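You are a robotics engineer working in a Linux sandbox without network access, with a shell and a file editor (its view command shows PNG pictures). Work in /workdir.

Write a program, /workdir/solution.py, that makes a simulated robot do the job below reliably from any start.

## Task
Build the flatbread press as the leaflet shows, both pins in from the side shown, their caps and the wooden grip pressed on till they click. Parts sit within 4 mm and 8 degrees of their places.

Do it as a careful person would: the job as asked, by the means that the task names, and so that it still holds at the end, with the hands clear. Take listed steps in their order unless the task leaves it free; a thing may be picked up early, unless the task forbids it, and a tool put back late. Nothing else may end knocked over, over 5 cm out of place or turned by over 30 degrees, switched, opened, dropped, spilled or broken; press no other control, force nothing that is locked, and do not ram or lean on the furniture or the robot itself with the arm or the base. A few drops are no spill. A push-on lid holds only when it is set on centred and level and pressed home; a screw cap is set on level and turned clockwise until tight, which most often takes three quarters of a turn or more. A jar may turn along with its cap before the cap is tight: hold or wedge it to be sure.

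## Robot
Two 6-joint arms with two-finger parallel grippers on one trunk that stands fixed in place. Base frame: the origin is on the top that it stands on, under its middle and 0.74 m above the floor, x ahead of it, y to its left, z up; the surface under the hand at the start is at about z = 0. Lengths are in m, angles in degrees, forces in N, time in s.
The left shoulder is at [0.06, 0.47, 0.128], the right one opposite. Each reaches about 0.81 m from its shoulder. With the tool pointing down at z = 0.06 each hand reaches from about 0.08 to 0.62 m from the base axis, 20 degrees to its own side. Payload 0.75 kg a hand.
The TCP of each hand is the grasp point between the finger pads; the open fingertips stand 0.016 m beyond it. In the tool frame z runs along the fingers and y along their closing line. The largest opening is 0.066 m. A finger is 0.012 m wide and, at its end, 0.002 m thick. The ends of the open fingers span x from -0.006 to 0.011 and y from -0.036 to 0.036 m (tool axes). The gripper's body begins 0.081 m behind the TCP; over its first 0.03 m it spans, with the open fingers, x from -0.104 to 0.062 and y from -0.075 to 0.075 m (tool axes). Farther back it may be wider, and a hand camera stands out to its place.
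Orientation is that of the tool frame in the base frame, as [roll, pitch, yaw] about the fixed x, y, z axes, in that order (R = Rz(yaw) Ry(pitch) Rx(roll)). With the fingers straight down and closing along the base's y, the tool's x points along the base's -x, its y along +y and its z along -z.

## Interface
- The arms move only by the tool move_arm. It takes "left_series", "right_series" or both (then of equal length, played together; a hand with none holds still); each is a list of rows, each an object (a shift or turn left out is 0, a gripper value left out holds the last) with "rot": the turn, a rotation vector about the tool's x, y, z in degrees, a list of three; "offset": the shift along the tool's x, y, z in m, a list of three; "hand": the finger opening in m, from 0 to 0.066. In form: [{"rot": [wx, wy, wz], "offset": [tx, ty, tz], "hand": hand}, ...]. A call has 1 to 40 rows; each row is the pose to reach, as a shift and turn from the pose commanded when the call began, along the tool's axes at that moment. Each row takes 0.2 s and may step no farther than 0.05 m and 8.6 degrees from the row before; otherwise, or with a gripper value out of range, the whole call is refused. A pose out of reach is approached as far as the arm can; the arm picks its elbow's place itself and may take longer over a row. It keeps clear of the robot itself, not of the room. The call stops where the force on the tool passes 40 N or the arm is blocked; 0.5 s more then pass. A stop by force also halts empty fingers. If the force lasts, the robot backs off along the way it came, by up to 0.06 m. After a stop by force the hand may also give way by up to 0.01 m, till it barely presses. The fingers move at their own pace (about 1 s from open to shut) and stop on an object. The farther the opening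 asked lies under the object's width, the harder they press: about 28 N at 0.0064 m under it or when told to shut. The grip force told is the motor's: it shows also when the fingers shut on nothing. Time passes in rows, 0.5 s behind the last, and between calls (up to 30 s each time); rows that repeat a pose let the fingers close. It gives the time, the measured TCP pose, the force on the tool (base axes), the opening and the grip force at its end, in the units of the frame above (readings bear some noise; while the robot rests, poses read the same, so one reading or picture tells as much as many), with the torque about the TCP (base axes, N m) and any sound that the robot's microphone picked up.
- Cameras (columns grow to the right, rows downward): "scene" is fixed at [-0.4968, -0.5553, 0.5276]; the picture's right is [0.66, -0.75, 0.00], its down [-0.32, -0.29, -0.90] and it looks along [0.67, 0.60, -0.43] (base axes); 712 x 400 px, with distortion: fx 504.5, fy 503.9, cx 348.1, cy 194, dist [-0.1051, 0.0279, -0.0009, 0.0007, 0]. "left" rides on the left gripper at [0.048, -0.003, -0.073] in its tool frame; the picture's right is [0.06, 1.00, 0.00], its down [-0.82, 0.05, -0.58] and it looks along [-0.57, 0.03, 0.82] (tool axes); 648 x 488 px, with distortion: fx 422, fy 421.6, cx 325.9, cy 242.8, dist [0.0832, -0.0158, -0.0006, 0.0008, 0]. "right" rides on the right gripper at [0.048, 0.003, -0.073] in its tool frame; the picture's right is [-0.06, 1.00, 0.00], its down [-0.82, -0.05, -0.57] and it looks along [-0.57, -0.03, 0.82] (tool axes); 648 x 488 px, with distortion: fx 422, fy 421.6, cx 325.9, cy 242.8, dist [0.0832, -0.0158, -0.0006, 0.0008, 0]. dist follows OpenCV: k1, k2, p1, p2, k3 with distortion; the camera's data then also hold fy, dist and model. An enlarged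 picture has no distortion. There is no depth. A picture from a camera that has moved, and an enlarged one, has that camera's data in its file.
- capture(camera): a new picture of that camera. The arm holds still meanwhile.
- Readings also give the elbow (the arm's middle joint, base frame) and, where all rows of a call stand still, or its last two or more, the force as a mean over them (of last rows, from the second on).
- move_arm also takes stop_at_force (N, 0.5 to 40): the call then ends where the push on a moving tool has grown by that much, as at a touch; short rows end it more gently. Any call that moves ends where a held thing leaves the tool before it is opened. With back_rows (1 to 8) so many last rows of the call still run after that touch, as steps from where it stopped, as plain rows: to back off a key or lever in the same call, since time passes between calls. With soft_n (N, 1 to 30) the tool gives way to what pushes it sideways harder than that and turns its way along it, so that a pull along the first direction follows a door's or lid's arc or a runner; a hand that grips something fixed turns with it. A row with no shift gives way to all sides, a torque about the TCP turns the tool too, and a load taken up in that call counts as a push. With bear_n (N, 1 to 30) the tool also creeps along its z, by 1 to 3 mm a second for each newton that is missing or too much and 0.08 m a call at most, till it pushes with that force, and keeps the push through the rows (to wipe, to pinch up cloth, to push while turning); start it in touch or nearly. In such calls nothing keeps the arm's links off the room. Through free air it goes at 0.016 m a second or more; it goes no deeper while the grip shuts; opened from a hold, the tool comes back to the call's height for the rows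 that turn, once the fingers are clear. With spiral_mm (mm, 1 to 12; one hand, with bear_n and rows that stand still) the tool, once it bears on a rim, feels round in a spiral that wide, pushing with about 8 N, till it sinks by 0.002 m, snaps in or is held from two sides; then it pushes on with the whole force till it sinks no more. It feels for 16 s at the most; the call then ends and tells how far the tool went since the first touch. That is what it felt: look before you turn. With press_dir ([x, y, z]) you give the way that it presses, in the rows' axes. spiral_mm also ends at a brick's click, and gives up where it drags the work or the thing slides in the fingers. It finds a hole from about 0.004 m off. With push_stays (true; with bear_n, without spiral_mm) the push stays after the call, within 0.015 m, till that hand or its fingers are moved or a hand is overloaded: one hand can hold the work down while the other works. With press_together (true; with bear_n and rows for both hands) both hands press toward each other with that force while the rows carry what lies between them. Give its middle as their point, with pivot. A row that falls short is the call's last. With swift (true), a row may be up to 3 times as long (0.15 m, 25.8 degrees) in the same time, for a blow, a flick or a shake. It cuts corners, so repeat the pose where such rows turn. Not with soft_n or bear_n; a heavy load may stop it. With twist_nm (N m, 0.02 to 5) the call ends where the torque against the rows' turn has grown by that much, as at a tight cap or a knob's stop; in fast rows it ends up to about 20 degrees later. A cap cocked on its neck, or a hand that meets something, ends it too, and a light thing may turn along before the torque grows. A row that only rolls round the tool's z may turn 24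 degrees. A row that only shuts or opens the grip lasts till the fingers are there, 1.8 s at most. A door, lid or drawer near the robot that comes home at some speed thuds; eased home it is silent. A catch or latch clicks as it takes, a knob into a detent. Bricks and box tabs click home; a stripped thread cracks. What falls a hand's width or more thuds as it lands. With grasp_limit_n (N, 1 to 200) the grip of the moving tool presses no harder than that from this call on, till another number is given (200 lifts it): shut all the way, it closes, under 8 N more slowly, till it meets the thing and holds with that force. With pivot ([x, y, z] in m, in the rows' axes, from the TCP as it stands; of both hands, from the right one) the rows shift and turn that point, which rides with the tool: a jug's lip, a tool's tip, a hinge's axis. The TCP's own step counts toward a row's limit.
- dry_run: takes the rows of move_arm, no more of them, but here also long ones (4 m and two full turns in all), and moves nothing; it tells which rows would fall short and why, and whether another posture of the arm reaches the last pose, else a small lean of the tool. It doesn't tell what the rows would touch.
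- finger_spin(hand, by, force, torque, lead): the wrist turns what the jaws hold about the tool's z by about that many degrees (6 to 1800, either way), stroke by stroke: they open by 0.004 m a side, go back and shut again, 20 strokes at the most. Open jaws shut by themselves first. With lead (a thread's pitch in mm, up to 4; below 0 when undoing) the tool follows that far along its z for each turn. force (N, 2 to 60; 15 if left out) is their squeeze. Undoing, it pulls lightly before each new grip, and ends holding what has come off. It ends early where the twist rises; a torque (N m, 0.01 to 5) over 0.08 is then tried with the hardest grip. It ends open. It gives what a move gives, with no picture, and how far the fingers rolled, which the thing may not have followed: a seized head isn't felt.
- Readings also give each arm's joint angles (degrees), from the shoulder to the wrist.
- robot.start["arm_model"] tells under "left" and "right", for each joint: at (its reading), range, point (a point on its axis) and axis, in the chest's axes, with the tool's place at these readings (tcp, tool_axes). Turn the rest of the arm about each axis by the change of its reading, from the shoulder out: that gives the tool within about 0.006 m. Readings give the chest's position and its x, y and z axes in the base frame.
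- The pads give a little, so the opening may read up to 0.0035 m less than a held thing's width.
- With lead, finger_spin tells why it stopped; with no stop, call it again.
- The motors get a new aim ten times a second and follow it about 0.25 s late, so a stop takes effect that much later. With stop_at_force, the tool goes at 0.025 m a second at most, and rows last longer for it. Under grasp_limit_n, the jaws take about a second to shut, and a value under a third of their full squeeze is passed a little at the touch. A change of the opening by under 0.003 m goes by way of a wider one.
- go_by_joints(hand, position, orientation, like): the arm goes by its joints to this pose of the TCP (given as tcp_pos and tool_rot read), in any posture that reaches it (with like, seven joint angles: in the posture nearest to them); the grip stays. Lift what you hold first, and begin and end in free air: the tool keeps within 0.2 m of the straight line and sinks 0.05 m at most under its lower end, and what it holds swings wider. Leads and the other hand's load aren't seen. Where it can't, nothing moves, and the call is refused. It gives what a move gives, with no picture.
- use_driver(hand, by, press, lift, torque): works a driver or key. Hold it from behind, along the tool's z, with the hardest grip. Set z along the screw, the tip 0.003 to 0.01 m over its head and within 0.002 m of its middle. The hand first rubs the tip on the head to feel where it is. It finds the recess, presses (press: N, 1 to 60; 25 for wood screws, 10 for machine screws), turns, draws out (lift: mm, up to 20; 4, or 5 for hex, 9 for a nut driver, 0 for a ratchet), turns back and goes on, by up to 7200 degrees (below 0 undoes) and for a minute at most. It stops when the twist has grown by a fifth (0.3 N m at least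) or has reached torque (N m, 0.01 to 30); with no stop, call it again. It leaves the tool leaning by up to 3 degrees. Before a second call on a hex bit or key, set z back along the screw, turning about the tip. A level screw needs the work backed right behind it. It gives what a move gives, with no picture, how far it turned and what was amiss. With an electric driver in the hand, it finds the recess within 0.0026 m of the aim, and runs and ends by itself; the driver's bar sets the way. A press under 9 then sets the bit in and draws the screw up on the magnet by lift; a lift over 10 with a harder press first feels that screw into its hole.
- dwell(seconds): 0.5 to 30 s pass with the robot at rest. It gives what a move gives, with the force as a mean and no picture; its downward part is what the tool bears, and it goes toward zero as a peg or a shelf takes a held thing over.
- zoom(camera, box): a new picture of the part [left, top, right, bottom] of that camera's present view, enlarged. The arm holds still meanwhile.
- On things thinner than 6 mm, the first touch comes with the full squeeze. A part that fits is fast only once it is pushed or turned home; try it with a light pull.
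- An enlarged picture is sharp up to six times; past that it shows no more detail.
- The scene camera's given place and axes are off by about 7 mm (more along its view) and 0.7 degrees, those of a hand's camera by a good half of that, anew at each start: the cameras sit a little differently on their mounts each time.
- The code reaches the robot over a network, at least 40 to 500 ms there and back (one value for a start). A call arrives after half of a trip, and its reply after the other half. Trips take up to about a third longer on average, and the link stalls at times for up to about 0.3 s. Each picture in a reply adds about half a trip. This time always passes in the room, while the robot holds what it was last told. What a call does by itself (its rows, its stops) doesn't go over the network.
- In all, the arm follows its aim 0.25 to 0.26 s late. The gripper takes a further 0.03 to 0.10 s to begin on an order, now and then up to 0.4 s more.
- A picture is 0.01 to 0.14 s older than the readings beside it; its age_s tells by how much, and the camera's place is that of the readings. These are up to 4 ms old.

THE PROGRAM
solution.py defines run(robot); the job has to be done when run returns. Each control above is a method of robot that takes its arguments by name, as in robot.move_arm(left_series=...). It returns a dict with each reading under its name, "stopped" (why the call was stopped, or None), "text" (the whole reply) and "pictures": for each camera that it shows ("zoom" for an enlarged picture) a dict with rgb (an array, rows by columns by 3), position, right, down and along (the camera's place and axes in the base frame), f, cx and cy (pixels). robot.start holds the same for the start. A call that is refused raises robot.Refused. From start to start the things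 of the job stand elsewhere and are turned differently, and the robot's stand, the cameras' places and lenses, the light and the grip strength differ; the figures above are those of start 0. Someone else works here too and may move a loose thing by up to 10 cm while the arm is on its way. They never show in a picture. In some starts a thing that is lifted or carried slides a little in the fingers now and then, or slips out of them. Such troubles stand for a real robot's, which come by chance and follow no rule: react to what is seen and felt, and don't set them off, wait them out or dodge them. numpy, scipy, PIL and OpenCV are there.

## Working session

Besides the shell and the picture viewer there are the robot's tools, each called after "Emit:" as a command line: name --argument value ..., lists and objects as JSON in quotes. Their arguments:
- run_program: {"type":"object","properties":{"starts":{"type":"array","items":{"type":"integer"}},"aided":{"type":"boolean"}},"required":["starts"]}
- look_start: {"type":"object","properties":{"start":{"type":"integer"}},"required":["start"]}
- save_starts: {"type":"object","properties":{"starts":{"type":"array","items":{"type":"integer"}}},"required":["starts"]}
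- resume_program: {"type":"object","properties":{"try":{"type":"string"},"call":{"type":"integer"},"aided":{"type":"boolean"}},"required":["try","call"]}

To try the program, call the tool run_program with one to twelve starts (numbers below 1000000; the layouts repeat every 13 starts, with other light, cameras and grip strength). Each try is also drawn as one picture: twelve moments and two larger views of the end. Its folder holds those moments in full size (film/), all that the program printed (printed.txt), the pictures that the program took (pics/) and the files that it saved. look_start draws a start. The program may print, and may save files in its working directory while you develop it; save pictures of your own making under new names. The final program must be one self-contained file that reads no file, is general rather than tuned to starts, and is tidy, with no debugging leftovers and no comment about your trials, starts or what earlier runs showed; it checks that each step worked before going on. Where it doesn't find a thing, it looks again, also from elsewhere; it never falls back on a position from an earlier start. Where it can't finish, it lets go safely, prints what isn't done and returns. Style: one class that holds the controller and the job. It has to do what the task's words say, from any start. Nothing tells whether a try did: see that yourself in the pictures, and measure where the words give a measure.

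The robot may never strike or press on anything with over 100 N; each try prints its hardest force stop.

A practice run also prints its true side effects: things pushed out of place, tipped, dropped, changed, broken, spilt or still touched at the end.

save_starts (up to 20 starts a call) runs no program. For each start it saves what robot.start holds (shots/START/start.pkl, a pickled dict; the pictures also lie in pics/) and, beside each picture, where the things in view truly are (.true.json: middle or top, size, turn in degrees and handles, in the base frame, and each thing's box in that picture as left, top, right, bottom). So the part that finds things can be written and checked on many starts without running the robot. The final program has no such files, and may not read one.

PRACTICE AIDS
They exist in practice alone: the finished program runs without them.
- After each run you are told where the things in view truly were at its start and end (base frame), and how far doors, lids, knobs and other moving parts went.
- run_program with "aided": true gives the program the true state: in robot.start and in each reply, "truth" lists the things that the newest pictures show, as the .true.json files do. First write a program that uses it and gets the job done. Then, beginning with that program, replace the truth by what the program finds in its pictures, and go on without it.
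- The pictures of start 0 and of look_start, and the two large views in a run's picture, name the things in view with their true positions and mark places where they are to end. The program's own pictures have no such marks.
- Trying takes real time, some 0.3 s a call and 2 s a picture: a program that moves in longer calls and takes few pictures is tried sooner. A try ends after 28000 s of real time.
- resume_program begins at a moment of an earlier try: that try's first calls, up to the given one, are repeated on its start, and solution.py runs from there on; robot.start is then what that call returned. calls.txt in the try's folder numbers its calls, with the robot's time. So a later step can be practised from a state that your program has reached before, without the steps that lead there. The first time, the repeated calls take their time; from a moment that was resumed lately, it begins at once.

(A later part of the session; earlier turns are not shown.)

```bash
cd /workdir; cut -c1-130 runs/029_start3/printed.txt | head -100
```

```text
checkpoint site call 84
#84 == mount plate t=0 cpu=11
#94 take left plate True 15.7 [12.3 -0.1 29.2 | 179.6 1.3 -179.7]
#104    look [ 2.9 -1.  40.6] [0.9 0.7 0.3] base 0.88 plate 0.88
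#108    look [-0.2  1.2 37.2] [0.  0.  0.3] base 0.90 plate 0.91
#114    look [-0.8 -0.7 26.4] [-0.9  0.1  0.5] base 0.86 plate 0.95
#117    look [-1.  -0.2 26.4] [-1.6 -0.1  0.4] base 0.84 plate 0.93
#120    look [-0.8 -0.2 21.7] [-2.3 -0.4  0.2] base 0.84 plate 0.93
#124    look [-1.2  0.5 14.6] [-1.3 -0.3  0.4] base 0.89 plate 0.93
#127    look [-0.7 -0.4 11.9] [-2.2 -0.7  0.3] base 0.89 plate 0.94
#131    look [-0.7 -0.1  5.3] [-2.6 -0.9  0.3] base 0.92 plate 0.96
#134    look [-0.3 -0.1  3.1] [-2.4 -0.4  0.3] base 0.92 plate 0.94
#136    look [-0.2 -0.1  2.6] [-2.3 -0.1  0.3] base 0.92 plate 0.96
#143 state base [190.1 -25.3 -0.5 | 0.3 0.3 -5.6] plate [-0.9 0.5 0.5 | -0.1 -0.2 0.2]
checkpoint plate call 143
#143 == mount low pin t=278 cpu=19
#156 take right low pin True 18.3 [0.4 -0.0 8.3 | -179.6 -3.7 -179.7]
#166    look [-68.2   0.4  -6.1] [0.  7.4 0.4] base 0.88 plate 0.83 lpin 0.93
#170    look [-69.4   0.2   0.4] [ 0.4  0.5 -0.1] base 0.87 plate 0.83 lpin 0.93
#176    look [-58.8   0.6   0.2] [-0.4 -1.  -0.4] base 0.85 plate 0.89 lpin 0.94
#179    look [-51.4   0.4   0.2] [-0.5 -0.7 -0.2] base 0.87 plate 0.89 lpin 0.95
#183    look [-43.6   0.    0.6] [-0.7 -0.6 -0.3] base 0.91 plate 0.86 lpin 0.94
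#187    look [-36.8   0.    0.7] [-1.  -0.5 -0.1] base 0.92 plate 0.87 lpin 0.95
#191    look [-29.2   0.2   0.6] [-1.1 -0.6  0. ] base 0.93 plate 0.85 lpin 0.92
#195    look [-21.9   0.3   0.4] [-1.3 -1.   0.1] base 0.94 plate 0.87 lpin 0.89
#199    look [-14.8   0.1   1. ] [-1.3 -0.9 -0. ] base 0.92 plate 0.84 lpin 0.87
#203    look [-8.4 -0.6  0.2] [-1.2 -0.6 -0.8] base 0.91 plate 0.89 lpin 0.91
#207    look [-2.2 -0.6  0.5] [-1.3 -0.8 -1. ] base 0.90 plate 0.87 lpin 0.90
#213 state base [191.4 -26.2 1.0 | -0.7 0.3 -6.6] plate [-0.5 0.8 0.2 | -0.2 -0.1 0.9] low pin [-2.3 -0.1 -0.1 | -0.0 -0.3 0.1]
checkpoint low_pin call 213
#213 == mount low cap t=367 cpu=26
#232 take left low cap True 18.6 [3.2 0.0 12.0 | -178.7 -24.1 179.2]
#242    look [-24.2   3.1   4.6] [-1.1  0.5 -1.3] base 0.85 plate 0.74 lpin 0.96 lcap 0.95
#246    look [-22.5   0.4  -0.3] [-0.5 -0.4  0. ] base 0.85 plate 0.77 lpin 0.96 lcap 0.96
#252    look [-11.   -0.9   0.6] [ 0.2 -1.9  0.3] base 0.89 plate 0.85 lpin 0.97 lcap 0.96
#257    look [-12.   -0.1  -0.1] [ 0.3 -1.9  0.9] base 0.89 plate 0.85 lpin 1.00 lcap 0.98
#260    look [-6.8 -0.4 -0.4] [ 0.  -2.   0.6] base 0.89 plate 0.85 lpin 1.00 lcap 0.98
#263    look [-5.6  0.9  0.3] [-0.4 -1.7  0.1] base 0.90 plate 0.86 lpin 0.96 lcap 0.97
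#270    look [-9.3  0.5  2. ] [ 0.2 -0.8  1.2] base 0.93 plate 0.82 lpin 0.96 lcap 0.94
   #278 heard: snap
#279 press True
#286 state base [191.7 -24.3 -1.2 | 0.0 -0.3 -6.1] low pin [-1.4 0.1 -1.0 | -0.0 0.0 -0.1] low cap [2.7 -0.0 -1.1 | 0.2 -0.5 -0.0]
checkpoint low_cap call 286
#286 == mount lever t=471 cpu=33
#293 take right lever False 65.5 
#314 take right lever True 15.7 [-99.9 -0.6 12.2 | -179.2 0.2 0.3]
#324    look [ 3.5 -2.2 36.9] [-0.7 -0.4  0.1] base 0.94 plate 0.84 lever 0.93
#327    look [-1.   0.2 34.8] [-0.8 -0.6  0.5] base 0.95 plate 0.85 lever 0.93
#333    look [-0.2 -2.  22.4] [-1.5 -0.4 -0.1] base 0.97 plate 0.71 lever 0.86
#337    look [ 0.3 -1.2 24.1] [-1.5 -0.1 -0.1] base 0.97 plate 0.65 lever 0.87
#341    look [ 0.5 -1.1 23.5] [-1.8 -0.6  0.1] base 0.97 plate 0.71 lever 0.90
#344    look [ 0.4 -1.7 21.6] [-2.1 -0.5 -0.1] base 0.97 plate 0.65 lever 0.90
#347    look [ 0.4 -1.6 22.8] [-2.4 -0.3  0. ] base 0.98 plate 0.71 lever 0.89
#351    look [ 0.5 -1.1 22.7] [-2.2 -0.2  0.1] base 0.96 plate 0.65 lever 0.89
#354    look [ 0.4 -0.9 21.9] [-2.3 -0.6  0.1] base 0.98 plate 0.64 lever 0.90
#355 BACK OUT lever
#361    look [ 0.3 -1.2 35.3] [ 0.   0.4 -0.3] base 0.95 plate 0.85 lever 0.93
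#367    look [ 0.3 -1.3 23.1] [ 1.1  0.3 -0.6] base 0.96 plate 0.65 lever 0.92
#370    look [ 0.2 -1.2 22.4] [ 1.1  0.4 -0.5] base 0.95 plate 0.71 lever 0.88
#373    look [ 0.1 -1.8 24.1] [ 0.8  0.4 -0.5] base 0.96 plate 0.65 lever 0.85
#376    look [-0.2 -1.5 21.5] [ 1.1  0.1 -0.5] base 0.97 plate 0.70 lever 0.85
#379    look [-0.1 -1.3 24.4] [ 1.   0.3 -0.3] base 0.97 plate 0.63 lever 0.88
#385    look [ 0.5 -1.3 22.7] [ 1.2  0.4 -0.7] base 0.96 plate 0.65 lever 0.92
#389    look [ 0.3 -1.9 22.4] [ 0.9  0.1 -0.5] base 0.98 plate 0.65 lever 0.91
#389 BACK OUT lever
#394    look [ 0.5 -1.9 34.4] [ 0.5  0.5 -0.4] base 0.95 plate 0.86 lever 0.95
#400    look [ 0.3 -1.6 23. ] [ 1.3  0.4 -0.5] base 0.96 plate 0.68 lever 0.88
#403    look [ 0.3 -1.2 24.4] [ 1.2  0.5 -0.4] base 0.97 plate 0.68 lever 0.83
#406    look [ 0.1 -0.3 23.6] [ 1.6 -0.1 -0.2] base 0.96 plate 0.58 lever 0.89
#409    look [-0.1 -0.6 16.8] [ 1.8 -0.2 -0.5] base 0.98 plate 0.76 lever 0.89
#412    look [ 0.1 -0.4 14.9] [ 1.3 -0.2 -0.3] base 0.96 plate 0.78 lever 0.89
#415    look [ 0.3  0.3 13.4] [ 1.9 -0.4 -0.3] base 0.96 plate 0.80 lever 0.89
#418    look [ 0.3 -0.1 10.7] [ 1.  -0.2 -0.4] base 0.97 plate 0.86 lever 0.90
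#422    look [ 0.9 -0.2  1.9] [ 0.3  0.  -0.7] base 0.96 plate 0.93 lever 0.84
#424    look [1. 0. 2.] [ 0.1  0.  -0.7] base 0.93 plate 0.93 lever 0.88
#427    look [ 1.  -0.4  2.5] [-0.2 -0.1 -0.7] base 0.92 plate 0.92 lever 0.92
#430    look [ 0.5 -0.5  2.7] [-0.1 -0.1 -0.6] base 0.93 plate 0.90 lever 0.93
#437 state base [192.3 -24.5 0.8 | 0.0 0.1 -6.4] low cap [-0.0 0.0 0.0 | 0.0 0.0 -0.0] lever [0.3 0.0 -0.2 | -0.1 0.1 -0.8]
checkpoint lever call 437
#437 == mount high pin t=652 cpu=51
#447 take right high pin True 18.7 [0.3 -0.0 8.8 | -179.8 -10.0 180.0]
#454    look [-65.5  -1.7  -0.6] [14.8  0.2 -1.6] base 0.86 plate 0.45 lever 0.78 hpin 0.89
#457    look [-68.3  -0.5   1.4] [14.5  0.8  0. ] base 0.86 plate 0.52 lever 0.81 hpin 0.88
#463    look [-56.4   0.4  -0.3] [14.5 -0.9 -0.3] base 0.86 plate 0.88 lever 0.77 hpin 0.89
#466    look [-51.2   0.2   0.3] [14.3 -0.8 -0.5] base 0.87 plate 0.83 lever 0.77 hpin 0.88
#470    look [-45.4   0.8   2.5] [14.5 -2.3  0.2] base 0.84 plate 0.73 lever 0.70 hpin 0.88
#474    look [-36.2   0.9   3.8] [14.1 -3.2 -0.1] base 0.83 plate 0.72 lever 0.67 hpin 0.91
#478    look [-27.8   0.8   6.3] [13.9 -4.8 -0.2] base 0.82 plate 0.73 lever 0.69 hpin 0.93
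#482    look [-22.4   1.2   5.3] [14.2 -4.1  0.6] base 0.82 plate 0.80 lever 0.71 hpin 0.95
#486    look [-16.7   1.1   6.5] [14.  -5.1  0.4] base 0.81 plate 0.82 lever 0.71 hpin 0.93
#489    look [-14.9   1.1   6.5] [14.  -5.4  0.4] base 0.82 plate 0.79 lever 0.71 hpin 0.93
#492    look [-13.1   1.4   5.9] [13.7 -4.9  0.8] base 0.80 plate 0.81 lever 0.73 hpin 0.90
#495    look [-12.2   1.1   6.1] [14.2 -5.3  0.2] base 0.82 plate 0.73 lever 0.73 hpin 0.83
#498    look [-10.5   0.9   6. ] [13.7 -5.1  0.3] base 0.80 plate 0.65 lever 0.73 hpin 0.78
#501    look [-9.6  1.   4.6] [13.3 -3.4  0.8] base 0.73 plate 0.78 lever 0.79 hpin 0.83
#504    look [-7.5  1.8  4.8] [13.  -3.2  1.8] base 0.81 plate 0.68 lever 0.79 hpin 0.87
#507    look [-4.2  1.6  5.1] [13.9 -3.   0.9] base 0.71 plate 0.76 lever 0.79 hpin 0.87
#510    look [-7.9  0.4  2.1] [12.4 -3.2  0.7] base 0.86 plate 0.77 lever 0.91 hpin 0.94
#513    look [-5.2  0.6  2.1] [12.6 -2.7  1.1] base 0.86 plate 0.72 lever 0.91 hpin 0.94
#516    look [-3.   0.6  2.1] [12.7 -2.7  1. ] base 0.93 plate 0.73 lever 0.90 hpin 0.92
```

```bash
cd /workdir; ls; wc -l src/*.py dev/*.py; cat solution.py
```

```text
dev
old
pics
runs
shots
solution.py
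src
start0
   172 src/a_geom.py
   177 src/b_parts.py
    85 src/c_arm.py
   245 src/d_vision.py
   267 src/e_move.py
   222 src/f_look.py
   109 src/g_hold.py
   139 src/h_site.py
   181 src/i_steps.py
    24 dev/a_dead.py
    26 dev/a_model.py
    13 dev/a_room.py
    12 dev/a_steps.py
    24 dev/a_true.py
    27 dev/basic.py
    29 dev/dbg.py
    86 dev/dims.py
    17 dev/f_base.py
    33 dev/f_fing.py
    33 dev/f_rest.py
    79 dev/load.py
    13 dev/mont.py
    17 dev/offline.py
   121 dev/p1_geom.py
    40 dev/p2_arm.py
   179 dev/p3_vision.py
    53 dev/p4_parts.py
    32 dev/par.py
    25 dev/worlds.py
  2480 total
exec(open('/workdir/dev/load.py').read())
def run(robot):
    b=resume(robot,'010_start3/ck_survey.pkl')
    b.set_base(); b.save('site')
    for name in PARTS[1:]:
        b.mount(name); b.save(name.replace(' ','_'))
```

```bash
cd /workdir; cat src/a_geom.py src/b_parts.py
```

```text
"""Builds the flatbread press with two arms, guided by shapes fitted to the camera pictures."""
from functools import lru_cache
from heapq import heappop, heappush
from itertools import accumulate, groupby, product, takewhile
from types import SimpleNamespace as Bag

import cv2
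import numpy as np
from scipy.optimize import least_squares
from scipy.spatial import ConvexHull
from scipy.spatial.transform import Rotation

MM = 0.001
DEG = np.pi / 180
EYE = np.eye(4)
inv = np.linalg.inv
norm = np.linalg.norm


# ---------------------------------------------------------------- poses

def pose(position=(0, 0, 0), rotation=np.eye(3)):
    T = np.eye(4)
    T[:3, :3], T[:3, 3] = rotation, position
    return T


def shift(x=0.0, y=0.0, z=0.0):
    """A shift given in millimetres."""
    return pose((x * MM, y * MM, z * MM))


def turn(axis, degrees):
    return from_twist(np.eye(6)[3 + "xyz".index(axis)] * degrees * DEG)


def on_table(x, y, yaw, z=0.0):
    return pose((x, y, z)) @ turn("z", yaw)


def pointing(heading, tilt=0):
    """The tool with its camera facing the heading and its fingers down, leaning ahead by the tilt."""
    return turn("z", heading) @ turn("y", 180 - tilt)


def apply(T, points):
    return np.asarray(points, float) @ T[..., :3, :3].swapaxes(-1, -2) + (T[:3, 3] if T.ndim == 2 else T[:, None, :3, 3])


def from_twist(v):
    return pose(v[:3], cv2.Rodrigues(np.array(v[3:], float))[0])


def to_twist(T):
    return np.concatenate([T[..., :3, 3], Rotation.from_matrix(T[..., :3, :3]).as_rotvec()], -1)


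def apart(A, B):
    """Distance in millimetres and angle in degrees between two poses."""
    twist = to_twist(inv(A) @ B)
    return norm(twist[..., :3], axis=-1) / MM, norm(twist[..., 3:], axis=-1) / DEG


def adjoint(T):
    R = T[:3, :3]
    return np.block([[R, np.cross(T[:3, 3], R.T).T], [np.zeros((3, 3)), R]])


def yaw_of(T):
    return np.arctan2(T[1, 0], T[0, 0]) / DEG


def wrap(degrees):
    return (degrees + 180) % 360 - 180


def unit(v):
    return v / (norm(v, axis=-1, keepdims=True) + 1e-12)


def spread(mm, degrees):
    """Six standard deviations of a pose, from millimetres and degrees."""
    return np.r_[np.ones(3) * mm * MM, np.ones(3) * degrees * DEG]


# ---------------------------------------------------------------- shapes (given in mm)

def solid(points, rounding=0.0, trust=1.0):
    """A convex body: its planes, and its edges with the normals of the faces beside them."""
    points = np.asarray(points, float) * MM
    hull = ConvexHull(points)
    normals, edges = hull.equations[:, :3], {}
    for i, (corners, neighbours) in enumerate(zip(hull.simplices, hull.neighbors)):
        for k, j in enumerate(neighbours):
            if i < j and normals[i] @ normals[j] < 0.99999:
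                a, b = sorted(np.delete(corners, k))
                edges[a, b] = np.r_[points[a], points[b], normals[i], normals[j]]
    first = np.unique(hull.equations.round(5) + 0.0, axis=0, return_index=True)[1]
    return Bag(points=points, planes=hull.equations[first], rounding=rounding * MM, trust=trust,
               edges=np.array([edges[k] for k in sorted(edges)]))


def block(xs, ys, zs, rounding=0.5, trust=1.0):
    return solid(list(product(xs, ys, zs)), rounding, trust)


def lathe(profile, sides, axis="x", trust=1.0):
    """A round or polygonal body from (place along the axis, radius) pairs."""
    angles = (np.arange(sides) + 0.5) * 2 * np.pi / sides
    points = np.array([(h, r * np.cos(a), r * np.sin(a)) for h, r in profile for a in angles])
    return solid(points if axis == "x" else points[:, [1, 2, 0]], trust=trust)


def rod(a, b, radius):
    u, v = np.linalg.svd([np.subtract(b, a)])[2][1:]
    return solid([end + radius * (u * np.cos(t) + v * np.sin(t)) for end in (a, b) for t in np.arange(10) * np.pi / 5])


def line(points, normal, trust):
    """Edges that lie in a flat face."""
    points = np.asarray(points, float) * MM
    return Bag(edges=np.c_[points[:-1], points[1:], np.tile(normal, (len(points) - 1, 2))], rounding=0.0, trust=trust, planes=None)


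def rim(centre, normal, radius, sides=24):
    """The mouth of a level hole."""
    angles = (np.arange(sides + 1) + 0.5)[:, None] * 2 * np.pi / sides
    return line(centre + radius * (np.cos(angles) * np.cross(normal, (0, 0, 1)) + np.sin(angles) * (0, 0, 1)), normal, 0.6)


def shape(*pieces, spacing=0.97):
    """Joins solids and lines into one shape with points strewn along all its edges."""
    rows = []
    for k, piece in enumerate(pieces):
        for a, b, n1, n2 in piece.edges.reshape(-1, 4, 3):
            count = int(norm(b - a) / (spacing * MM)) + 1
            along = (np.arange(count)[:, None] + 0.5) / count
            rest = np.r_[unit(b - a), n1, n2, piece.rounding, piece.trust, k, piece.planes is None]
            rows.append(np.c_[a + along * (b - a), np.tile(rest, (count, 1))])
    rows = np.vstack(rows)
    n1, n2 = rows[:, 6:9], rows[:, 9:12]
    bend = (n1 * n2).sum(1)
    solids = [(k, piece) for k, piece in enumerate(pieces) if piece.planes is not None]
    skin = np.vstack([piece.points for _, piece in solids] + [rows[:, :3]])
    return Bag(core=rows[:, :3] - rows[:, 12:13] * (n1 + n2) / (1 + bend[:, None]), tangent=rows[:, 3:6], n1=n1, n2=n2,
               rounding=rows[:, 12], trust=rows[:, 13], owner=rows[:, 14], sharp=(bend < 0.8) | (rows[:, 15] > 0),
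               solids=solids, skin=skin[np.unique(np.floor(skin / (9 * MM)), axis=0, return_index=True)[1]])


def gap(form, placed, points, far=0.04):
    """How far each point lies outside the placed shape, up to a distance that counts as far."""
    local, result = apply(inv(placed), points), np.full(len(points), far)
    close = np.flatnonzero(((local > form.skin.min(0) - far) & (local < form.skin.max(0) + far)).all(1))
    for _, piece in form.solids:
        box = np.maximum(piece.points.min(0) - local[close], local[close] - piece.points.max(0)).max(1)
        near = close[box < far]
        result[near] = np.minimum(result[near], np.maximum(
            box[box < far], (local[near] @ piece.planes[:, :3].T + piece.planes[:, 3]).max(1)))
    return result


def hidden(form, eye, points, margin=0.0, owner=None):
    """Which of the points (in the shape's frame) lie behind one of its solids."""
    result = np.zeros(len(points), bool)
    for k, piece in form.solids:
        start = piece.planes[:, :3] @ eye + piece.planes[:, 3] - margin
        slope = (points - eye) @ piece.planes[:, :3].T
        crossing = -start / np.where(np.abs(slope) < 1e-12, 1e-12, slope)
        enter = np.where(slope < 0, crossing, 0).max(1)
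        leave = np.where(slope < 0, 1, crossing).min(1)
        result |= (enter < np.minimum(leave, 1)) & (True if owner is None else owner != k)
    return result


# ---------------------------------------------------------------- the parts and the robot (mm)
# Each part's x is its working direction: to the low fork, the lug, the peg, the tip or the bore's mouth.

OPEN = 66
FORK, CHEEK = 96.8, 19.9
LOW_HOLE, HIGH_HOLE, LUG_HOLE = 34.7, 54.1, 14.7
PEG_ROOT, PEG_END, PIN_TIP = 209.4, 235.4, 62.0


def base_shape():
    pieces = [lathe([(8, 78), (10, 80), (18, 80), (20, 78)], 72, "z", trust=0.6)]
    for end, height in ((1, LOW_HOLE), (-1, HIGH_HOLE)):
        pieces.append(block((end * 70, end * 108), (-15.7, 15.7), (8.5, 18), trust=0.3))
        for side in (1, -1):
            pieces.append(block((end * 85, end * 108.6), (side * 9, side * CHEEK), (8, height + 11.8)))
            pieces.append(rim((end * FORK, side * CHEEK, height), (0, side, 0), 4.5))
    return shape(*pieces)


def plate_shape():
    return shape(lathe([(0, 76), (4.9, 76)], 72, "z"), block((-50.3, 106.8), (-8, 8), (3, 26)),
                 *[rim((FORK, 8 * side, LUG_HOLE), (0, side, 0), 4.5) for side in (1, -1)])


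def lever_shape():
    form = shape(block((-10.6, PEG_ROOT), (-8, 8), (-8, 8)),
                 lathe([(PEG_ROOT, 3.7), (PEG_ROOT + 1.4, 5.1), (PEG_END - 1.4, 5.1), (PEG_END, 3.7)], 32),
                 *[rim((0, 8 * side, 0), (0, side, 0), 4.6) for side in (1, -1)])
    form.trust *= np.where((np.abs(form.core[:, 0] - 100 * MM) < 90 * MM), 0.2, 1)    # only its ends tell where it lies lengthwise
    return form


def pin_shape():
    return shape(lathe([(-8, 8.6), (-6.6, 10), (6.6, 10), (8, 8.6)], 32),
                 lathe([(8, 2.8), (9, 3.8), (PIN_TIP - 1, 3.8), (PIN_TIP, 2.8)], 32))


def socket_shape(half, groove, radius, bore, chamfer):
    """An eight-sided cap or grip: a solid piece and a bored piece with a groove between them."""
    pieces = [lathe([(a, radius - c), (a + c, radius), (b - c, radius), (b, radius - c)], 8)
              for a, b, c in ((-half, groove, chamfer), (groove, half, 0.7))]
    return shape(*pieces, rim((half, 0, 0), (1, 0, 0), bore, 8))


def on_leaflet(across, up):
    """A point of the printed face, from its lower edge's middle; the leaflet's x points to its back."""
    return up * np.cos(60 * DEG), across, 3 + up * np.sin(60 * DEG)


def leaflet_shape():
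    rules = [((-200, up), (200, up)) for up in (94, 181, 268)] + [((0, 8), (0, 94))]
    rules += [((across, 94), (across, 268)) for across in (-100, 0, 100)]
    rules += [((-210, 0), (210, 0), (210, 300), (-210, 300), (-210, 0))]
    stand = [(x, y, z) for y in (-210, 210) for x, z in ((2, 0), (152, 262), (193, 0))]
    normal = (-np.sin(60 * DEG), 0, np.cos(60 * DEG))
    return shape(solid(stand, trust=0.0), *[line([on_leaflet(*p) for p in rule], normal, 1.0) for rule in rules], spacing=9)


def finger_pieces(side, opening):
    """One finger and its knuckle at an opening in millimetres, in the tool's frame."""
    tip = [(x, side * (opening / 2 + y), 16) for x in (-0.9, 9) for y in (-0.1, 1.8)]
    root = [(x, side * (opening / 2 + y), -45) for x in (-23.6, 21) for y in (6.3, 29)]
    knuckle = [(x, side * (opening / 2 + y), z) for y in (9, 45) for x, z in ((19, -33), (28, -45), (28, -70), (3, -70))]
    return solid(tip + root), solid(knuckle, trust=0.0)


@lru_cache(maxsize=None)
def finger_shape(opening):
    return shape(*finger_pieces(1, opening), *finger_pieces(-1, opening), spacing=8)


def fingertip_shape(opening):
    """The fingers with only the outline of their ends to be looked for in pictures."""
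    form = shape(*finger_pieces(1, opening), *finger_pieces(-1, opening))
    form.trust, form.sharp = form.trust * (form.core[:, 2] > -30 * MM), np.zeros_like(form.sharp)
    return form


def stand_shape(chains):
    """The trunk with its mast, and the feet of the arms."""
    feet = [rod((x, y, 0), (x, y, top), radius) for x, y in (chain.points[0, :2] / MM for chain in chains)
            for top, radius in ((15, 122), (80, 74), (150, 56))]
    return shape(rod((0, 0, 0), (0, 0, 42), 52), rod((0, 0, 0), (0, 0, 110), 37), rod((0, 0, 100), (-135, 0, 600), 22),
                 *feet, spacing=50)


GRIPPER = shape(block((-26, 26), (-75, 75), (-100, -70)), block((-104, -48), (-24, 24), (-140, -100)),
                block((38, 62), (-11, 11), (-92, -66)), block((-40, 22), (-24, 24), (-150, -100)),
                block((-22, 22), (-36, 36), (-225, -150)), spacing=14)

# level: height of the part's origin on the table; middle: of its bulk; width: between the fingers;
# colour: bounds of its tones against the table's; area: bounds of its patch seen from above, in mm².
GREY = (-42, -18, 8), (60, 6, 33)
KINDS = {
    "base": Bag(form=base_shape(), level=0, middle=(0, 0, 20), size=220, match=0.72, width=39.8,
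                colour=((-150, -150, 34), (20, -8, 300)), area=(7000, 45000)),
    "plate": Bag(form=plate_shape(), level=0, middle=(3, 0, 8), size=180, match=0.72, width=16, colour=GREY, area=(8000, 28000)),
    "lever": Bag(form=lever_shape(), level=8, middle=(110, 0, 0), size=246, match=0.6, width=16, colour=GREY, area=(1500, 8000)),
    "pin": Bag(form=pin_shape(), level=16, middle=(0, 0, 0), size=70, match=0.72, width=20,
               colour=((-300, -18, 6), (-45, 10, 33)), area=(120, 900)),
    "cap": Bag(form=socket_shape(9, -2.2, 10.55, 4.45, 0.6), level=9.75, middle=(0, 0, 0), size=25, match=0.72, width=19.5,
               colour=((-150, 52, -40), (20, 300, 40)), area=(150, 1400)),
    "grip": Bag(form=socket_shape(34, 6.6, 13, 5.75, 1.4), level=12, middle=(0, 0, 0), size=68, match=0.72, width=24,
                colour=((-80, 13, -70), (20, 48, -10)), area=(900, 3600)),
    "rest": Bag(form=shape(block((8, 54), (-46, 46), (-16, 3)), block((-12, 74), (-11, 11), (-16, -8)), spacing=9)),
    "leaflet": Bag(form=leaflet_shape()),
}
PARTS = "base", "plate", "low pin", "low cap", "lever", "high pin", "high cap", "grip"


def kind(name):
    return KINDS[name.split()[-1]]


LYING = spread((30, 30, 0.3), (0.3, 0.3, 20))    # how a part may lie on the table
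PAD = shift(3.5, 0, 10)                          # the middle of the finger pads' ends


def grasp(point, heading=0, tilt=0):
    """The tool's pose in a part's frame, with the pads round a point of it (mm)."""
    return shift(*point) @ pointing(heading, tilt) @ inv(PAD)


# Where each part belongs on its mate, and so in the base's frame.
MATES = {"plate": ("base", shift(z=20)), "lever": ("base", shift(-FORK, 0, HIGH_HOLE)),
         "grip": ("lever", shift(PEG_ROOT + 34) @ turn("z", 180))}
for hinge, hole in (("low", (FORK, 0, LOW_HOLE)), ("high", (-FORK, 0, HIGH_HOLE))):
    MATES[hinge + " pin"] = "base", shift(*hole) @ shift(y=-CHEEK - 8) @ turn("z", 90)
    MATES[hinge + " cap"] = hinge + " pin", shift(PIN_TIP - 0.5) @ turn("z", 180)
SEATS = {"base": EYE}
for part_name in PARTS[1:]:
    SEATS[part_name] = SEATS[MATES[part_name][0]] @ MATES[part_name][1]

# pads, heading, tilts: how the fingers take the part, the plainest first; rolls: how it may be turned about its axis;
# nose: the point that meets its mate first; tail: the point steered after that; axis: the way it goes in;
# mouth, stop: how far from its seat the two meet, and the guiding ends; sight: how well it must be lined up;
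# play: how it may lie once it is mounted.
ROLLS = 0, 15, -15, 30, -30
HANDLING = {
    "plate": Bag(pads=(9, 0, 19), heading=0, tilts=(0, -10, 10, 20, -20), rolls=(0,), nose=(FORK, 0, LUG_HOLE), tail=(FORK, 0, LUG_HOLE),
                 axis=(0, 0, -1), mouth=23.5, stop=2.5, sight=(1.5, 0.5, 9), play=spread((2, 2, 0.2), (0.2, 0.2, 2))),
    "lever": Bag(pads=(104, 0, 2), heading=180, tilts=(0, -10, 10, 20, -20), rolls=(0,), nose=(0, 0, 0), tail=(0, 0, 0),
                 axis=(0, 0, -1), mouth=20, stop=2.5, sight=(1.5, 0.5, 9), play=spread((2, 1, 0.3), (0.3, 0.2, 3))),
    "pin": Bag(pads=(-3, 0, -2), heading=0, tilts=(10, 5, 0), rolls=ROLLS, nose=(PIN_TIP, 0, 0), tail=(0, 0, 0),
               axis=(1, 0, 0), mouth=54, stop=2.5, sight=(9, 0.7, 0.7), play=spread((5, 0.4, 0.5), (0.1, 0.5, 0.5))),
    "cap": Bag(pads=(-1, 0, 1), heading=0, tilts=(25, 20, 30, 35, 15, 40, 10), rolls=ROLLS, nose=(9, 0, 0), tail=(5, 0, 0),
               axis=(1, 0, 0), mouth=9.5, stop=5.5, sight=(9, 0.6, 0.6), play=spread((3, 0.5, 0.5), (30, 1, 1))),
    "grip": Bag(pads=(-8, 0, 0), heading=0, tilts=(15, 0, -15, 30, -30), rolls=(0,), nose=(34, 0, 0), tail=(0, 0, 0),
                axis=(1, 0, 0), mouth=26, stop=16, sight=(9, 0.6, 0.6), play=spread((5, 0.5, 0.5), (20, 0.5, 0.5))),
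}

# Poses of the nearly shut hand whose fingertips back a pin's head, in the pin's frame.
NARROW = 7
BRACES = [(tip, shift(-8) @ turn("x", roll) @ pointing(heading, tilt) @ pose(-tip))
          for tip, heading, tilts in ((np.array((-0.9, 0, 16)) * MM, 0, (40, 50)), (np.array((9, 0, 16)) * MM, 180, (-25, -35)))
          for roll in ROLLS + (45, -45) for tilt in tilts]


def handling(name):
    return HANDLING[name.split()[-1]]


def grasps_of(name):
    how = handling(name)
    return np.array([grasp(how.pads, how.heading, tilt) for tilt in how.tilts])


def short_of(name, distance):
    """The shift that leaves a part so many mm short of its seat."""
    return shift(*np.multiply(handling(name).axis, -distance))


def stroke(end, turned, driven):
    """How the base moves when it is dragged by one fork (end 1: the low one): like a cart with its axle beyond the middle."""
    return shift(-end * 55) @ turn("z", turned) @ shift(end * 55 + driven)
```

```bash
cd /workdir; cat src/c_arm.py src/d_vision.py
```

```text
# ---------------------------------------------------------------- arm kinematics

PLAY = np.array([0.3, 0.65, 0.46, 0.18, 0.15, 0.25]) * DEG    # how far friction lets each joint trail its aim
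CREEP = np.array([0.035, 0.03, 0.08, 0.2, 0.15, 0.01])        # share of that lag that it makes up in a second
STIFFNESS = np.array([1.0, 2.5, 2.6, 1.6, 0.5, 0.5]) / DEG    # of the joints, in N m for each radian


def read_pose(reply, hand):
    return pose(reply[hand + "_tcp_pos"], Rotation.from_euler("xyz", reply[hand + "_tool_rot"], degrees=True).as_matrix())


def make_chain(start, hand):
    """The arm's six working joints as lines in the base frame, at the start's readings."""
    model = start["arm_model"][hand]
    chest = pose(start["chest position"], np.array(start["chest axes"]).T)
    used = [k for k, (low, high) in enumerate(model["range"]) if high > low]
    points = apply(chest, np.array(model["point"])[used])
    axes = unit(np.array(model["axis"])[used] @ chest[:3, :3].T)
    twists = np.zeros((6, 4, 4))
    twists[:, :3, :3], twists[:, :3, 3] = np.cross(np.eye(3), axes[:, None]), np.cross(points, axes)
    shoulder, elbow, wrist = points[[1, 2, 4]] / MM
    bones = [(k, shape(rod(a, b, 38), spacing=25)) for k, a, b in ((1, (shoulder + elbow) / 2, elbow), (2, elbow, wrist))]
    return Bag(used=used, at=np.array(model["at"])[used] * DEG, limits=np.array(model["range"])[used].T * DEG,
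               points=points, axes=axes, twists=twists, bones=bones, tool=read_pose(start, hand))


def forward(chain, joints):
    """The tool's pose and the motion of each link, for one set of joint angles or many."""
    angle = (joints - chain.at)[..., None, None]
    steps = EYE + np.sin(angle) * chain.twists + (1 - np.cos(angle)) * (chain.twists @ chain.twists)
    links = np.array(list(accumulate(np.moveaxis(steps, -3, 0), np.matmul)))
    return links[5] @ chain.tool, links


def jacobian(chain, joints):
    """The tool's twist, in its own axes, for a turn of each joint."""
    tool, links = forward(chain, joints)
    local = np.moveaxis(inv(tool) @ links, 0, -3)
    axes, points = ((local[..., :3, :3] @ v[..., None])[..., 0] for v in (chain.axes, chain.points))
    return np.concatenate([np.cross(points + local[..., :3, 3], axes), axes], -1).swapaxes(-1, -2)


def solve_joints(chain, goals, joints):
    """Joint angles near the given ones that put the tool at each goal, and whether they do."""
    joints = joints + np.zeros(goals.shape[:-2] + (6,))
    for _ in range(16):
        error = to_twist(inv(forward(chain, joints)[0]) @ goals)
        found = np.abs(error).max(-1) < 2e-5
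        if found.all():
            break
        J = jacobian(chain, joints)
        step = np.linalg.solve(J.swapaxes(-1, -2) @ J + 1e-6 * np.eye(6), J.swapaxes(-1, -2) @ error[..., None])[..., 0]
        joints = joints + step / np.maximum(1, np.abs(step).max(-1, keepdims=True) / 0.3)
    return joints, found


def first_guess(chain, goals):
    """An elbow-up posture turned toward each goal."""
    joints = np.array([0, 0, 80, 0, 100, 0]) * DEG + np.zeros(goals.shape[:-2] + (6,))
    wrist = (goals @ inv(chain.tool) @ np.r_[chain.points[4], 1])[..., :3] - chain.points[0]
    joints[..., 0] = np.arctan2(wrist[..., 1], wrist[..., 0]) * chain.axes[0, 2]
    rest = inv(forward(chain, joints)[0]) @ goals
    roll = np.arctan2(rest[..., 1, 0] - rest[..., 0, 1], rest[..., 0, 0] + rest[..., 1, 1])
    joints[..., 5] = roll * (chain.axes[5] @ chain.tool[:3, 2])
    return joints


def freedom(chain, joints):
    """Degrees left to the nearest joint limit, or to a stretched elbow or wrist."""
    low, high = chain.limits + np.array([[0, 0, 18, 75, 0, 0], [0, 0, 0, -75, 0, 0]]) * DEG
    low[4] = 12 * DEG
    return np.minimum(joints - low, high - joints).min(-1) / DEG


def between(corners, step=1.5):
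    """Joint angles along straight stretches between the corners, a few degrees apart."""
    return np.vstack([corners[:1]] + [np.linspace(a, b, int(np.abs(b - a).max() / (step * DEG)) + 2)[1:]
                                      for a, b in zip(corners, corners[1:])])


def yielded(lead, play, seconds):
    """How far joints turn whose aims lead them by so much."""
    return lead - np.clip(lead, -play, play) * (1 - CREEP) ** seconds


# ---------------------------------------------------------------- pictures

TABLE_GRID = np.mgrid[-40:70, -50:50, 0:1].reshape(3, 110, 100).transpose(1, 2, 0) * 0.01


def camera_pose(picture):
    u, _, vt = np.linalg.svd(np.c_[picture["right"], picture["down"], picture["along"]])
    return pose(picture["position"], u @ vt)


def make_view(picture, rig, mount, **more):
    """A picture with its lens, and its camera's place on the rig (a hand or the room) that carries it."""
    image = cv2.GaussianBlur(picture["rgb"].astype(np.float32), (0, 0), 0.8)
    return Bag(rig=rig, mount=mount, image=image, size=image.shape[1::-1],
               focal=np.array([picture["f"], picture.get("fy", picture["f"])]),
               centre=np.array([picture["cx"], picture["cy"]]), dist=np.array(picture.get("dist", np.zeros(5)), float), **more)


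def tones(rgb):
    """Lightness, redness and blueness on a scale on which shadows count for little."""
    return np.log(rgb + 20) @ np.array([[25, 130, 0], [25, -130, -130], [25, 0, 130]], np.float32)


def project(view, points):
    """Pixels of points given in the camera's frame."""
    flat = np.clip(points[..., :2] / np.maximum(points[..., 2:], 1e-3), -1.3, 1.3)
    x, y = flat[..., 0], flat[..., 1]
    k1, k2, p1, p2, k3 = view.dist
    r2 = x * x + y * y
    gain = 1 + r2 * (k1 + r2 * (k2 + r2 * k3))
    bent = np.stack([x * gain + 2 * p1 * x * y + p2 * (r2 + 2 * x * x),
                     y * gain + 2 * p2 * x * y + p1 * (r2 + 2 * y * y)], -1)
    return bent * view.focal + view.centre


def onto_level(view, camera, pixels, height):
    """Where the rays through the pixels meet a level plane, and how far that is from the camera."""
    flat = cv2.undistortPoints(((np.reshape(pixels, (-1, 2)) - view.centre) / view.focal)[:, None], np.eye(3), view.dist)[:, 0]
    rays = np.c_[flat, np.ones(len(flat))] @ camera[:3, :3].T
    depth = (camera[2, 3] - height) / np.maximum(-rays[:, 2], 0.05)
    return camera[:3, 3] + rays * depth[:, None], depth


def inside(view, pixels, margin=3):
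    return ((pixels > margin) & (pixels < np.array(view.size) - 1 - margin)).all(-1)


def sample(image, pixels):
    pixels = np.asarray(pixels, np.float32)
    return cv2.remap(image, pixels[..., 0], pixels[..., 1], cv2.INTER_LINEAR, borderMode=cv2.BORDER_REPLICATE)


def outline(form, view, placed, others=(), most=260):
    """The shape's edge points that the camera sees; poses are in the camera's frame."""
    eye = inv(placed)[:3, 3]
    ray = unit(eye - form.core)
    face1, face2 = (form.n1 * ray).sum(1), (form.n2 * ray).sum(1)
    border = face1 * face2 <= 0
    index = np.flatnonzero((border | (form.sharp & (np.minimum(face1, face2) > 0.12))) & (form.trust > 0))
    shown = inside(view, project(view, apply(placed, form.core[index])))
    share = form.trust[index] @ shown / max(form.trust[index].sum(), 1)
    index = index[shown]
    index = index[(np.arange(len(index)) * 0.618034) % 1 < 1.5 * most / max(len(index), 1)]
    middle = unit(form.n1[index] + form.n2[index])
    side = unit(np.cross(form.tangent[index], ray[index]))
    side *= np.where((side * middle).sum(1) < 0, -1, 1)[:, None]
    points = form.core[index] + form.rounding[index, None] * np.where(border[index, None], side, middle)
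    seen = ~hidden(form, eye, points + 0.2 * MM * middle, 0.1 * MM, form.owner[index])
    facing = form.trust[index] @ seen
    for other, where, margin in others:
        seen &= ~hidden(other, inv(where)[:3, 3], apply(inv(where) @ placed, points), margin)
    index, points, side = index[seen], points[seen], side[seen]
    pixels = project(view, apply(placed, points))
    normal = unit(project(view, apply(placed, points + 1e-4 * form.tangent[index])) - pixels)[:, ::-1] * (1, -1)
    return Bag(points=points, pixels=pixels, normal=normal, trust=form.trust[index] * np.where(border[index], 1.0, 0.4),
               share=share * form.trust[index].sum() / max(facing, 1))


def find_edges(view, edge, reach):
    """The three best steps of colour across each edge point: their offsets in pixels and their strengths."""
    offsets = np.arange(-reach - 3, reach + 4)
    along = edge.normal[:, ::-1] * (1, -1)
    across = edge.pixels[:, None] + offsets[:, None] * edge.normal[:, None]
    profile = sum(sample(view.image, across + k * along[:, None]) for k in (-3, -1.5, 0, 1.5, 3)) / 5
    shade = tones(profile)
    step = norm(shade[:, 2:] - shade[:, :-2], axis=2) * inside(view, across[:, 1:-1], 0)
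    here = step[:, 2:-2]
    strength = np.where((here >= step[:, 1:-3]) & (here > step[:, 3:-1]), here, 0)
    best = np.argsort(-strength, axis=1)[:, :3]
    strength = np.take_along_axis(strength, best, 1)
    worth = np.clip((strength - 2.5) / 9, 0, 1) * (strength / np.maximum(strength[:, :1], 1e-6)) ** 0.75
    window = best[..., None] + np.arange(5)
    rise = ((profile[:, 2:] - profile[:, :-2]) ** 2).sum(2)[np.arange(len(across))[:, None, None], window] ** 1.5 + 1e-6
    return (rise * offsets[1 + window]).sum(2) / rise.sum(2), worth


def fit_poses(poses, views, ties, reaches):
    """Moves the named poses till the edges of each view's bodies lie on those in its picture.

    A view's bodies are (pose name, shape, margin); one with a margin only hides others.
    ties: (name, parent name or None, expected pose in the parent, spread).
    reaches: how far to look for an edge in each round, in mm.
    Gives the poses, each body's share of matched edge points, and the covariance.
    """
    poses, column = dict(poses), {name: 6 * k for k, name in enumerate(poses)}
    for reach_mm in reaches:
        groups = []
        for view in views:
            camera = inv(poses[view.rig] @ view.mount)
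            for body in view.bodies:
                name, form, margin = body
                if margin is not None:
                    continue
                others = [(b[1], camera @ poses[b[0]], b[2] or 0.3 * MM) for b in view.bodies if b is not body]
                edge = outline(form, view, camera @ poses[name], others)
                if len(edge.points) > 5:
                    scale = view.focal[0] * MM / np.median(apply(camera @ poses[name], edge.points)[:, 2])
                    reach = int(np.clip(reach_mm * scale, 3, 70))
                    groups.append((view, name, edge, scale, reach, *find_edges(view, edge, reach)))
        for narrow in (0.6, 0.4, 0.25, 0.17):
            H, g = np.zeros((6 * len(poses),) * 2), np.zeros(6 * len(poses))
            matched = {name: np.zeros(2) for name in poses}
            for view, name, edge, scale, reach, offsets, worth in groups:
                placed = inv(poses[view.rig] @ view.mount) @ poses[name]
                points = apply(placed, edge.points)
                miss = offsets - ((project(view, points) - edge.pixels) * edge.normal).sum(1)[:, None]
                noise = np.hypot(0.4, 0.12 * scale)
                weight = worth / (1 + (miss / max(narrow * reach, 1.5 * noise)) ** 2) ** 2
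                pick = np.arange(len(miss)), weight.argmax(1)
                matched[name] += edge.trust @ ((worth[pick] > 0.15) & (np.abs(miss[pick]) < 3 * noise)), edge.trust.sum()
                weight = weight[pick] * edge.trust * min(1, 60 / len(miss)) / noise ** 2
                pull = np.c_[edge.normal, -(edge.normal * points[:, :2]).sum(1) / points[:, 2]] * view.focal[0] / points[:, 2:]
                J = np.zeros((len(miss), len(g)))
                for key, frame, sign in ((name, placed, 1), (view.rig, inv(view.mount), -1)):
                    local = pull @ frame[:3, :3]
                    J[:, column[key]:column[key] + 6] += sign * np.c_[local, np.cross(apply(inv(frame), points), local)]
                H += J.T @ (J * weight[:, None])
                g += J.T @ (weight * miss[pick])
            for name, parent, expected, sigma in ties:
                relative = inv(poses[parent]) @ poses[name] if parent else poses[name]
                J = np.zeros((6, len(g)))
                J[:, column[name]:column[name] + 6] = np.eye(6)
                if parent:
                    J[:, column[parent]:column[parent] + 6] = -adjoint(inv(relative))
                error = inv(expected) @ relative
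                J[:3] = error[:3, :3] @ J[:3]
                H += J.T @ (J / sigma[:, None] ** 2)
                g -= J.T @ (to_twist(error) / sigma ** 2)
            step = np.linalg.solve(H, g)
            poses = {name: T @ from_twist(step[column[name]:column[name] + 6]) for name, T in poses.items()}
    covariance = inv(H)
    return Bag(poses=poses, match={name: hits / max(total, 8) for name, (hits, total) in matched.items()},
               covariance={name: covariance[k:k + 6, k:k + 6] for name, k in column.items()})


def edge_maps(view, shrink):
    """For eight directions, how clearly an edge runs near each pixel of the shrunk picture."""
    small = tones(cv2.resize(view.image, None, fx=1 / shrink, fy=1 / shrink, interpolation=cv2.INTER_AREA))
    gx, gy = (cv2.Sobel(small, cv2.CV_32F, *order, scale=0.25) for order in ((1, 0), (0, 1)))
    maps = []
    for angle in np.arange(8) * np.pi / 8:
        across = norm(gx * np.cos(angle) + gy * np.sin(angle), axis=2)
        along = norm(gy * np.cos(angle) - gx * np.sin(angle), axis=2)
        clear = np.sqrt(np.clip((across - 1.5 * along - 3) / 50, 0, 1)).astype(np.float32)
        maps.append(cv2.GaussianBlur(cv2.dilate(clear, np.ones((3, 3))), (0, 0), 1.0))
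    return np.array(maps)


def direction_bins(normal):
    return np.round(np.arctan2(normal[..., 1], normal[..., 0]) * 8 / np.pi).astype(int) % 8


def best_slide(maps, shrink, edge, radius):
    """The shift in pixels, up to the radius, that lays an outline best on the picture's edges, and its score."""
    r = int(radius / shrink) + 1
    padded = np.pad(maps, ((0, 0), (r, r + 1), (r, r + 1)))
    total = np.zeros((2 * r + 1, 2 * r + 1), np.float32)
    for k, (u, v), trust in zip(direction_bins(edge.normal), (edge.pixels / shrink).astype(int), edge.trust):
        total += trust * padded[k, v:v + 2 * r + 1, u:u + 2 * r + 1]
    v, u = np.unravel_index(total.argmax(), total.shape)
    return np.array([u - r, v - r]) * shrink, total.max() / max(edge.trust.sum(), 8)


def free_pixels(view):
    """The picture's pixels that the hand's own fingers leave free."""
    rows, columns = np.mgrid[2:view.size[1]:4, 2:view.size[0]:4]
    rays = np.c_[(np.c_[columns.ravel(), rows.ravel()] - view.centre) / view.focal, np.ones(rows.size)]
    covered = hidden(finger_shape(round(view.width)), view.mount[:3, 3], apply(view.mount, rays), 2 * MM)
    return cv2.resize(covered.reshape(rows.shape).astype(np.uint8), view.size) == 0


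def against_table(view):
    """The picture's tones less those of the table, which is the yellowest wide surface in it."""
    shade = tones(view.image)
    free = shade[free_pixels(view)][::7]
    return shade - np.median(free[np.abs(free[:, 2] - np.percentile(free[:, 2], 25)) < 3], 0)


def patches(view, camera, part):
    """Where on the table the patches lie that have a part's colour and about its size, largest first."""
    shade = against_table(view)
    mask = ((shade > part.colour[0]) & (shade < part.colour[1])).all(2) & free_pixels(view)
    _, _, stats, centres = cv2.connectedComponentsWithStats(cv2.morphologyEx(mask.astype(np.uint8), cv2.MORPH_OPEN, np.ones((4, 4))))
    if len(stats) == 1:
        return []
    spots, depth = onto_level(view, camera, centres[1:], (part.level + part.middle[2]) * MM)
    area = stats[1:, cv2.CC_STAT_AREA] * (depth / view.focal[0] / MM) ** 2
    return [spots[k] for k in np.argsort(-area) if part.area[0] < area[k] < part.area[1] and depth[k] < 0.55][:5]


def shows_bore(view, seen, half):
    """Whether the end of a cap or grip that faces the camera has a dark hole; None if no end faces it well."""
    eye = (inv(seen) @ view.mount)[:3, 3]
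    if abs(eye[0]) - half * MM < 0.25 * norm(eye):
        return None
    angles = np.arange(16) * np.pi / 8
    rings = [[(np.sign(eye[0]) * half, r * np.cos(a), r * np.sin(a)) for a in angles] for r in (2, 7.5)]
    inner, outer = np.median(tones(sample(view.image, project(view, apply(inv(view.mount) @ seen, np.array(rings) * MM))))[..., 0], 1)
    return outer - inner


def leaflet_place(bare):
    """The leaflet's pose: where its footprint best fills a bay in the map of bare table."""
    cells, best = np.mgrid[-25:26, -25:26, 0:1].reshape(3, 51, 51).transpose(1, 2, 0) * 10, (-np.inf, None)
    for yaw in range(0, 360, 2):
        back, aside, _ = apply(turn("z", -yaw), cells).transpose(2, 0, 1)
        outside = np.maximum(np.abs(back - 70) - 70, np.abs(aside) - 210)
        border = (outside > 3) & (outside < 25) & (back < 120)
        kernel = np.where(outside < -3, -4, border * np.where(np.abs(aside) > 210, 2, 1))
        score = cv2.filter2D(bare, -1, kernel.astype(np.float32), borderType=cv2.BORDER_CONSTANT)
        if score.max() > best[0]:
            best = score.max(), on_table(*TABLE_GRID.reshape(-1, 3)[score.argmax(), :2], yaw)
    return best[1]


def bare_table(view, camera):
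    """Which cells of the table's grid a view shows to be bare."""
    shade = against_table(view)
    plain = (np.abs(shade[..., 1:]) < (12, 7)).all(2) & (shade[..., 0] > -45) & free_pixels(view)
    points = apply(inv(camera), TABLE_GRID)
    pixels = project(view, points)
    shown = inside(view, pixels) & (points[..., 2] > 0.05) & (norm(points, axis=2) < 0.6)
    return sample(cv2.erode(plain.astype(np.float32), np.ones((5, 5))), pixels) * shown
```

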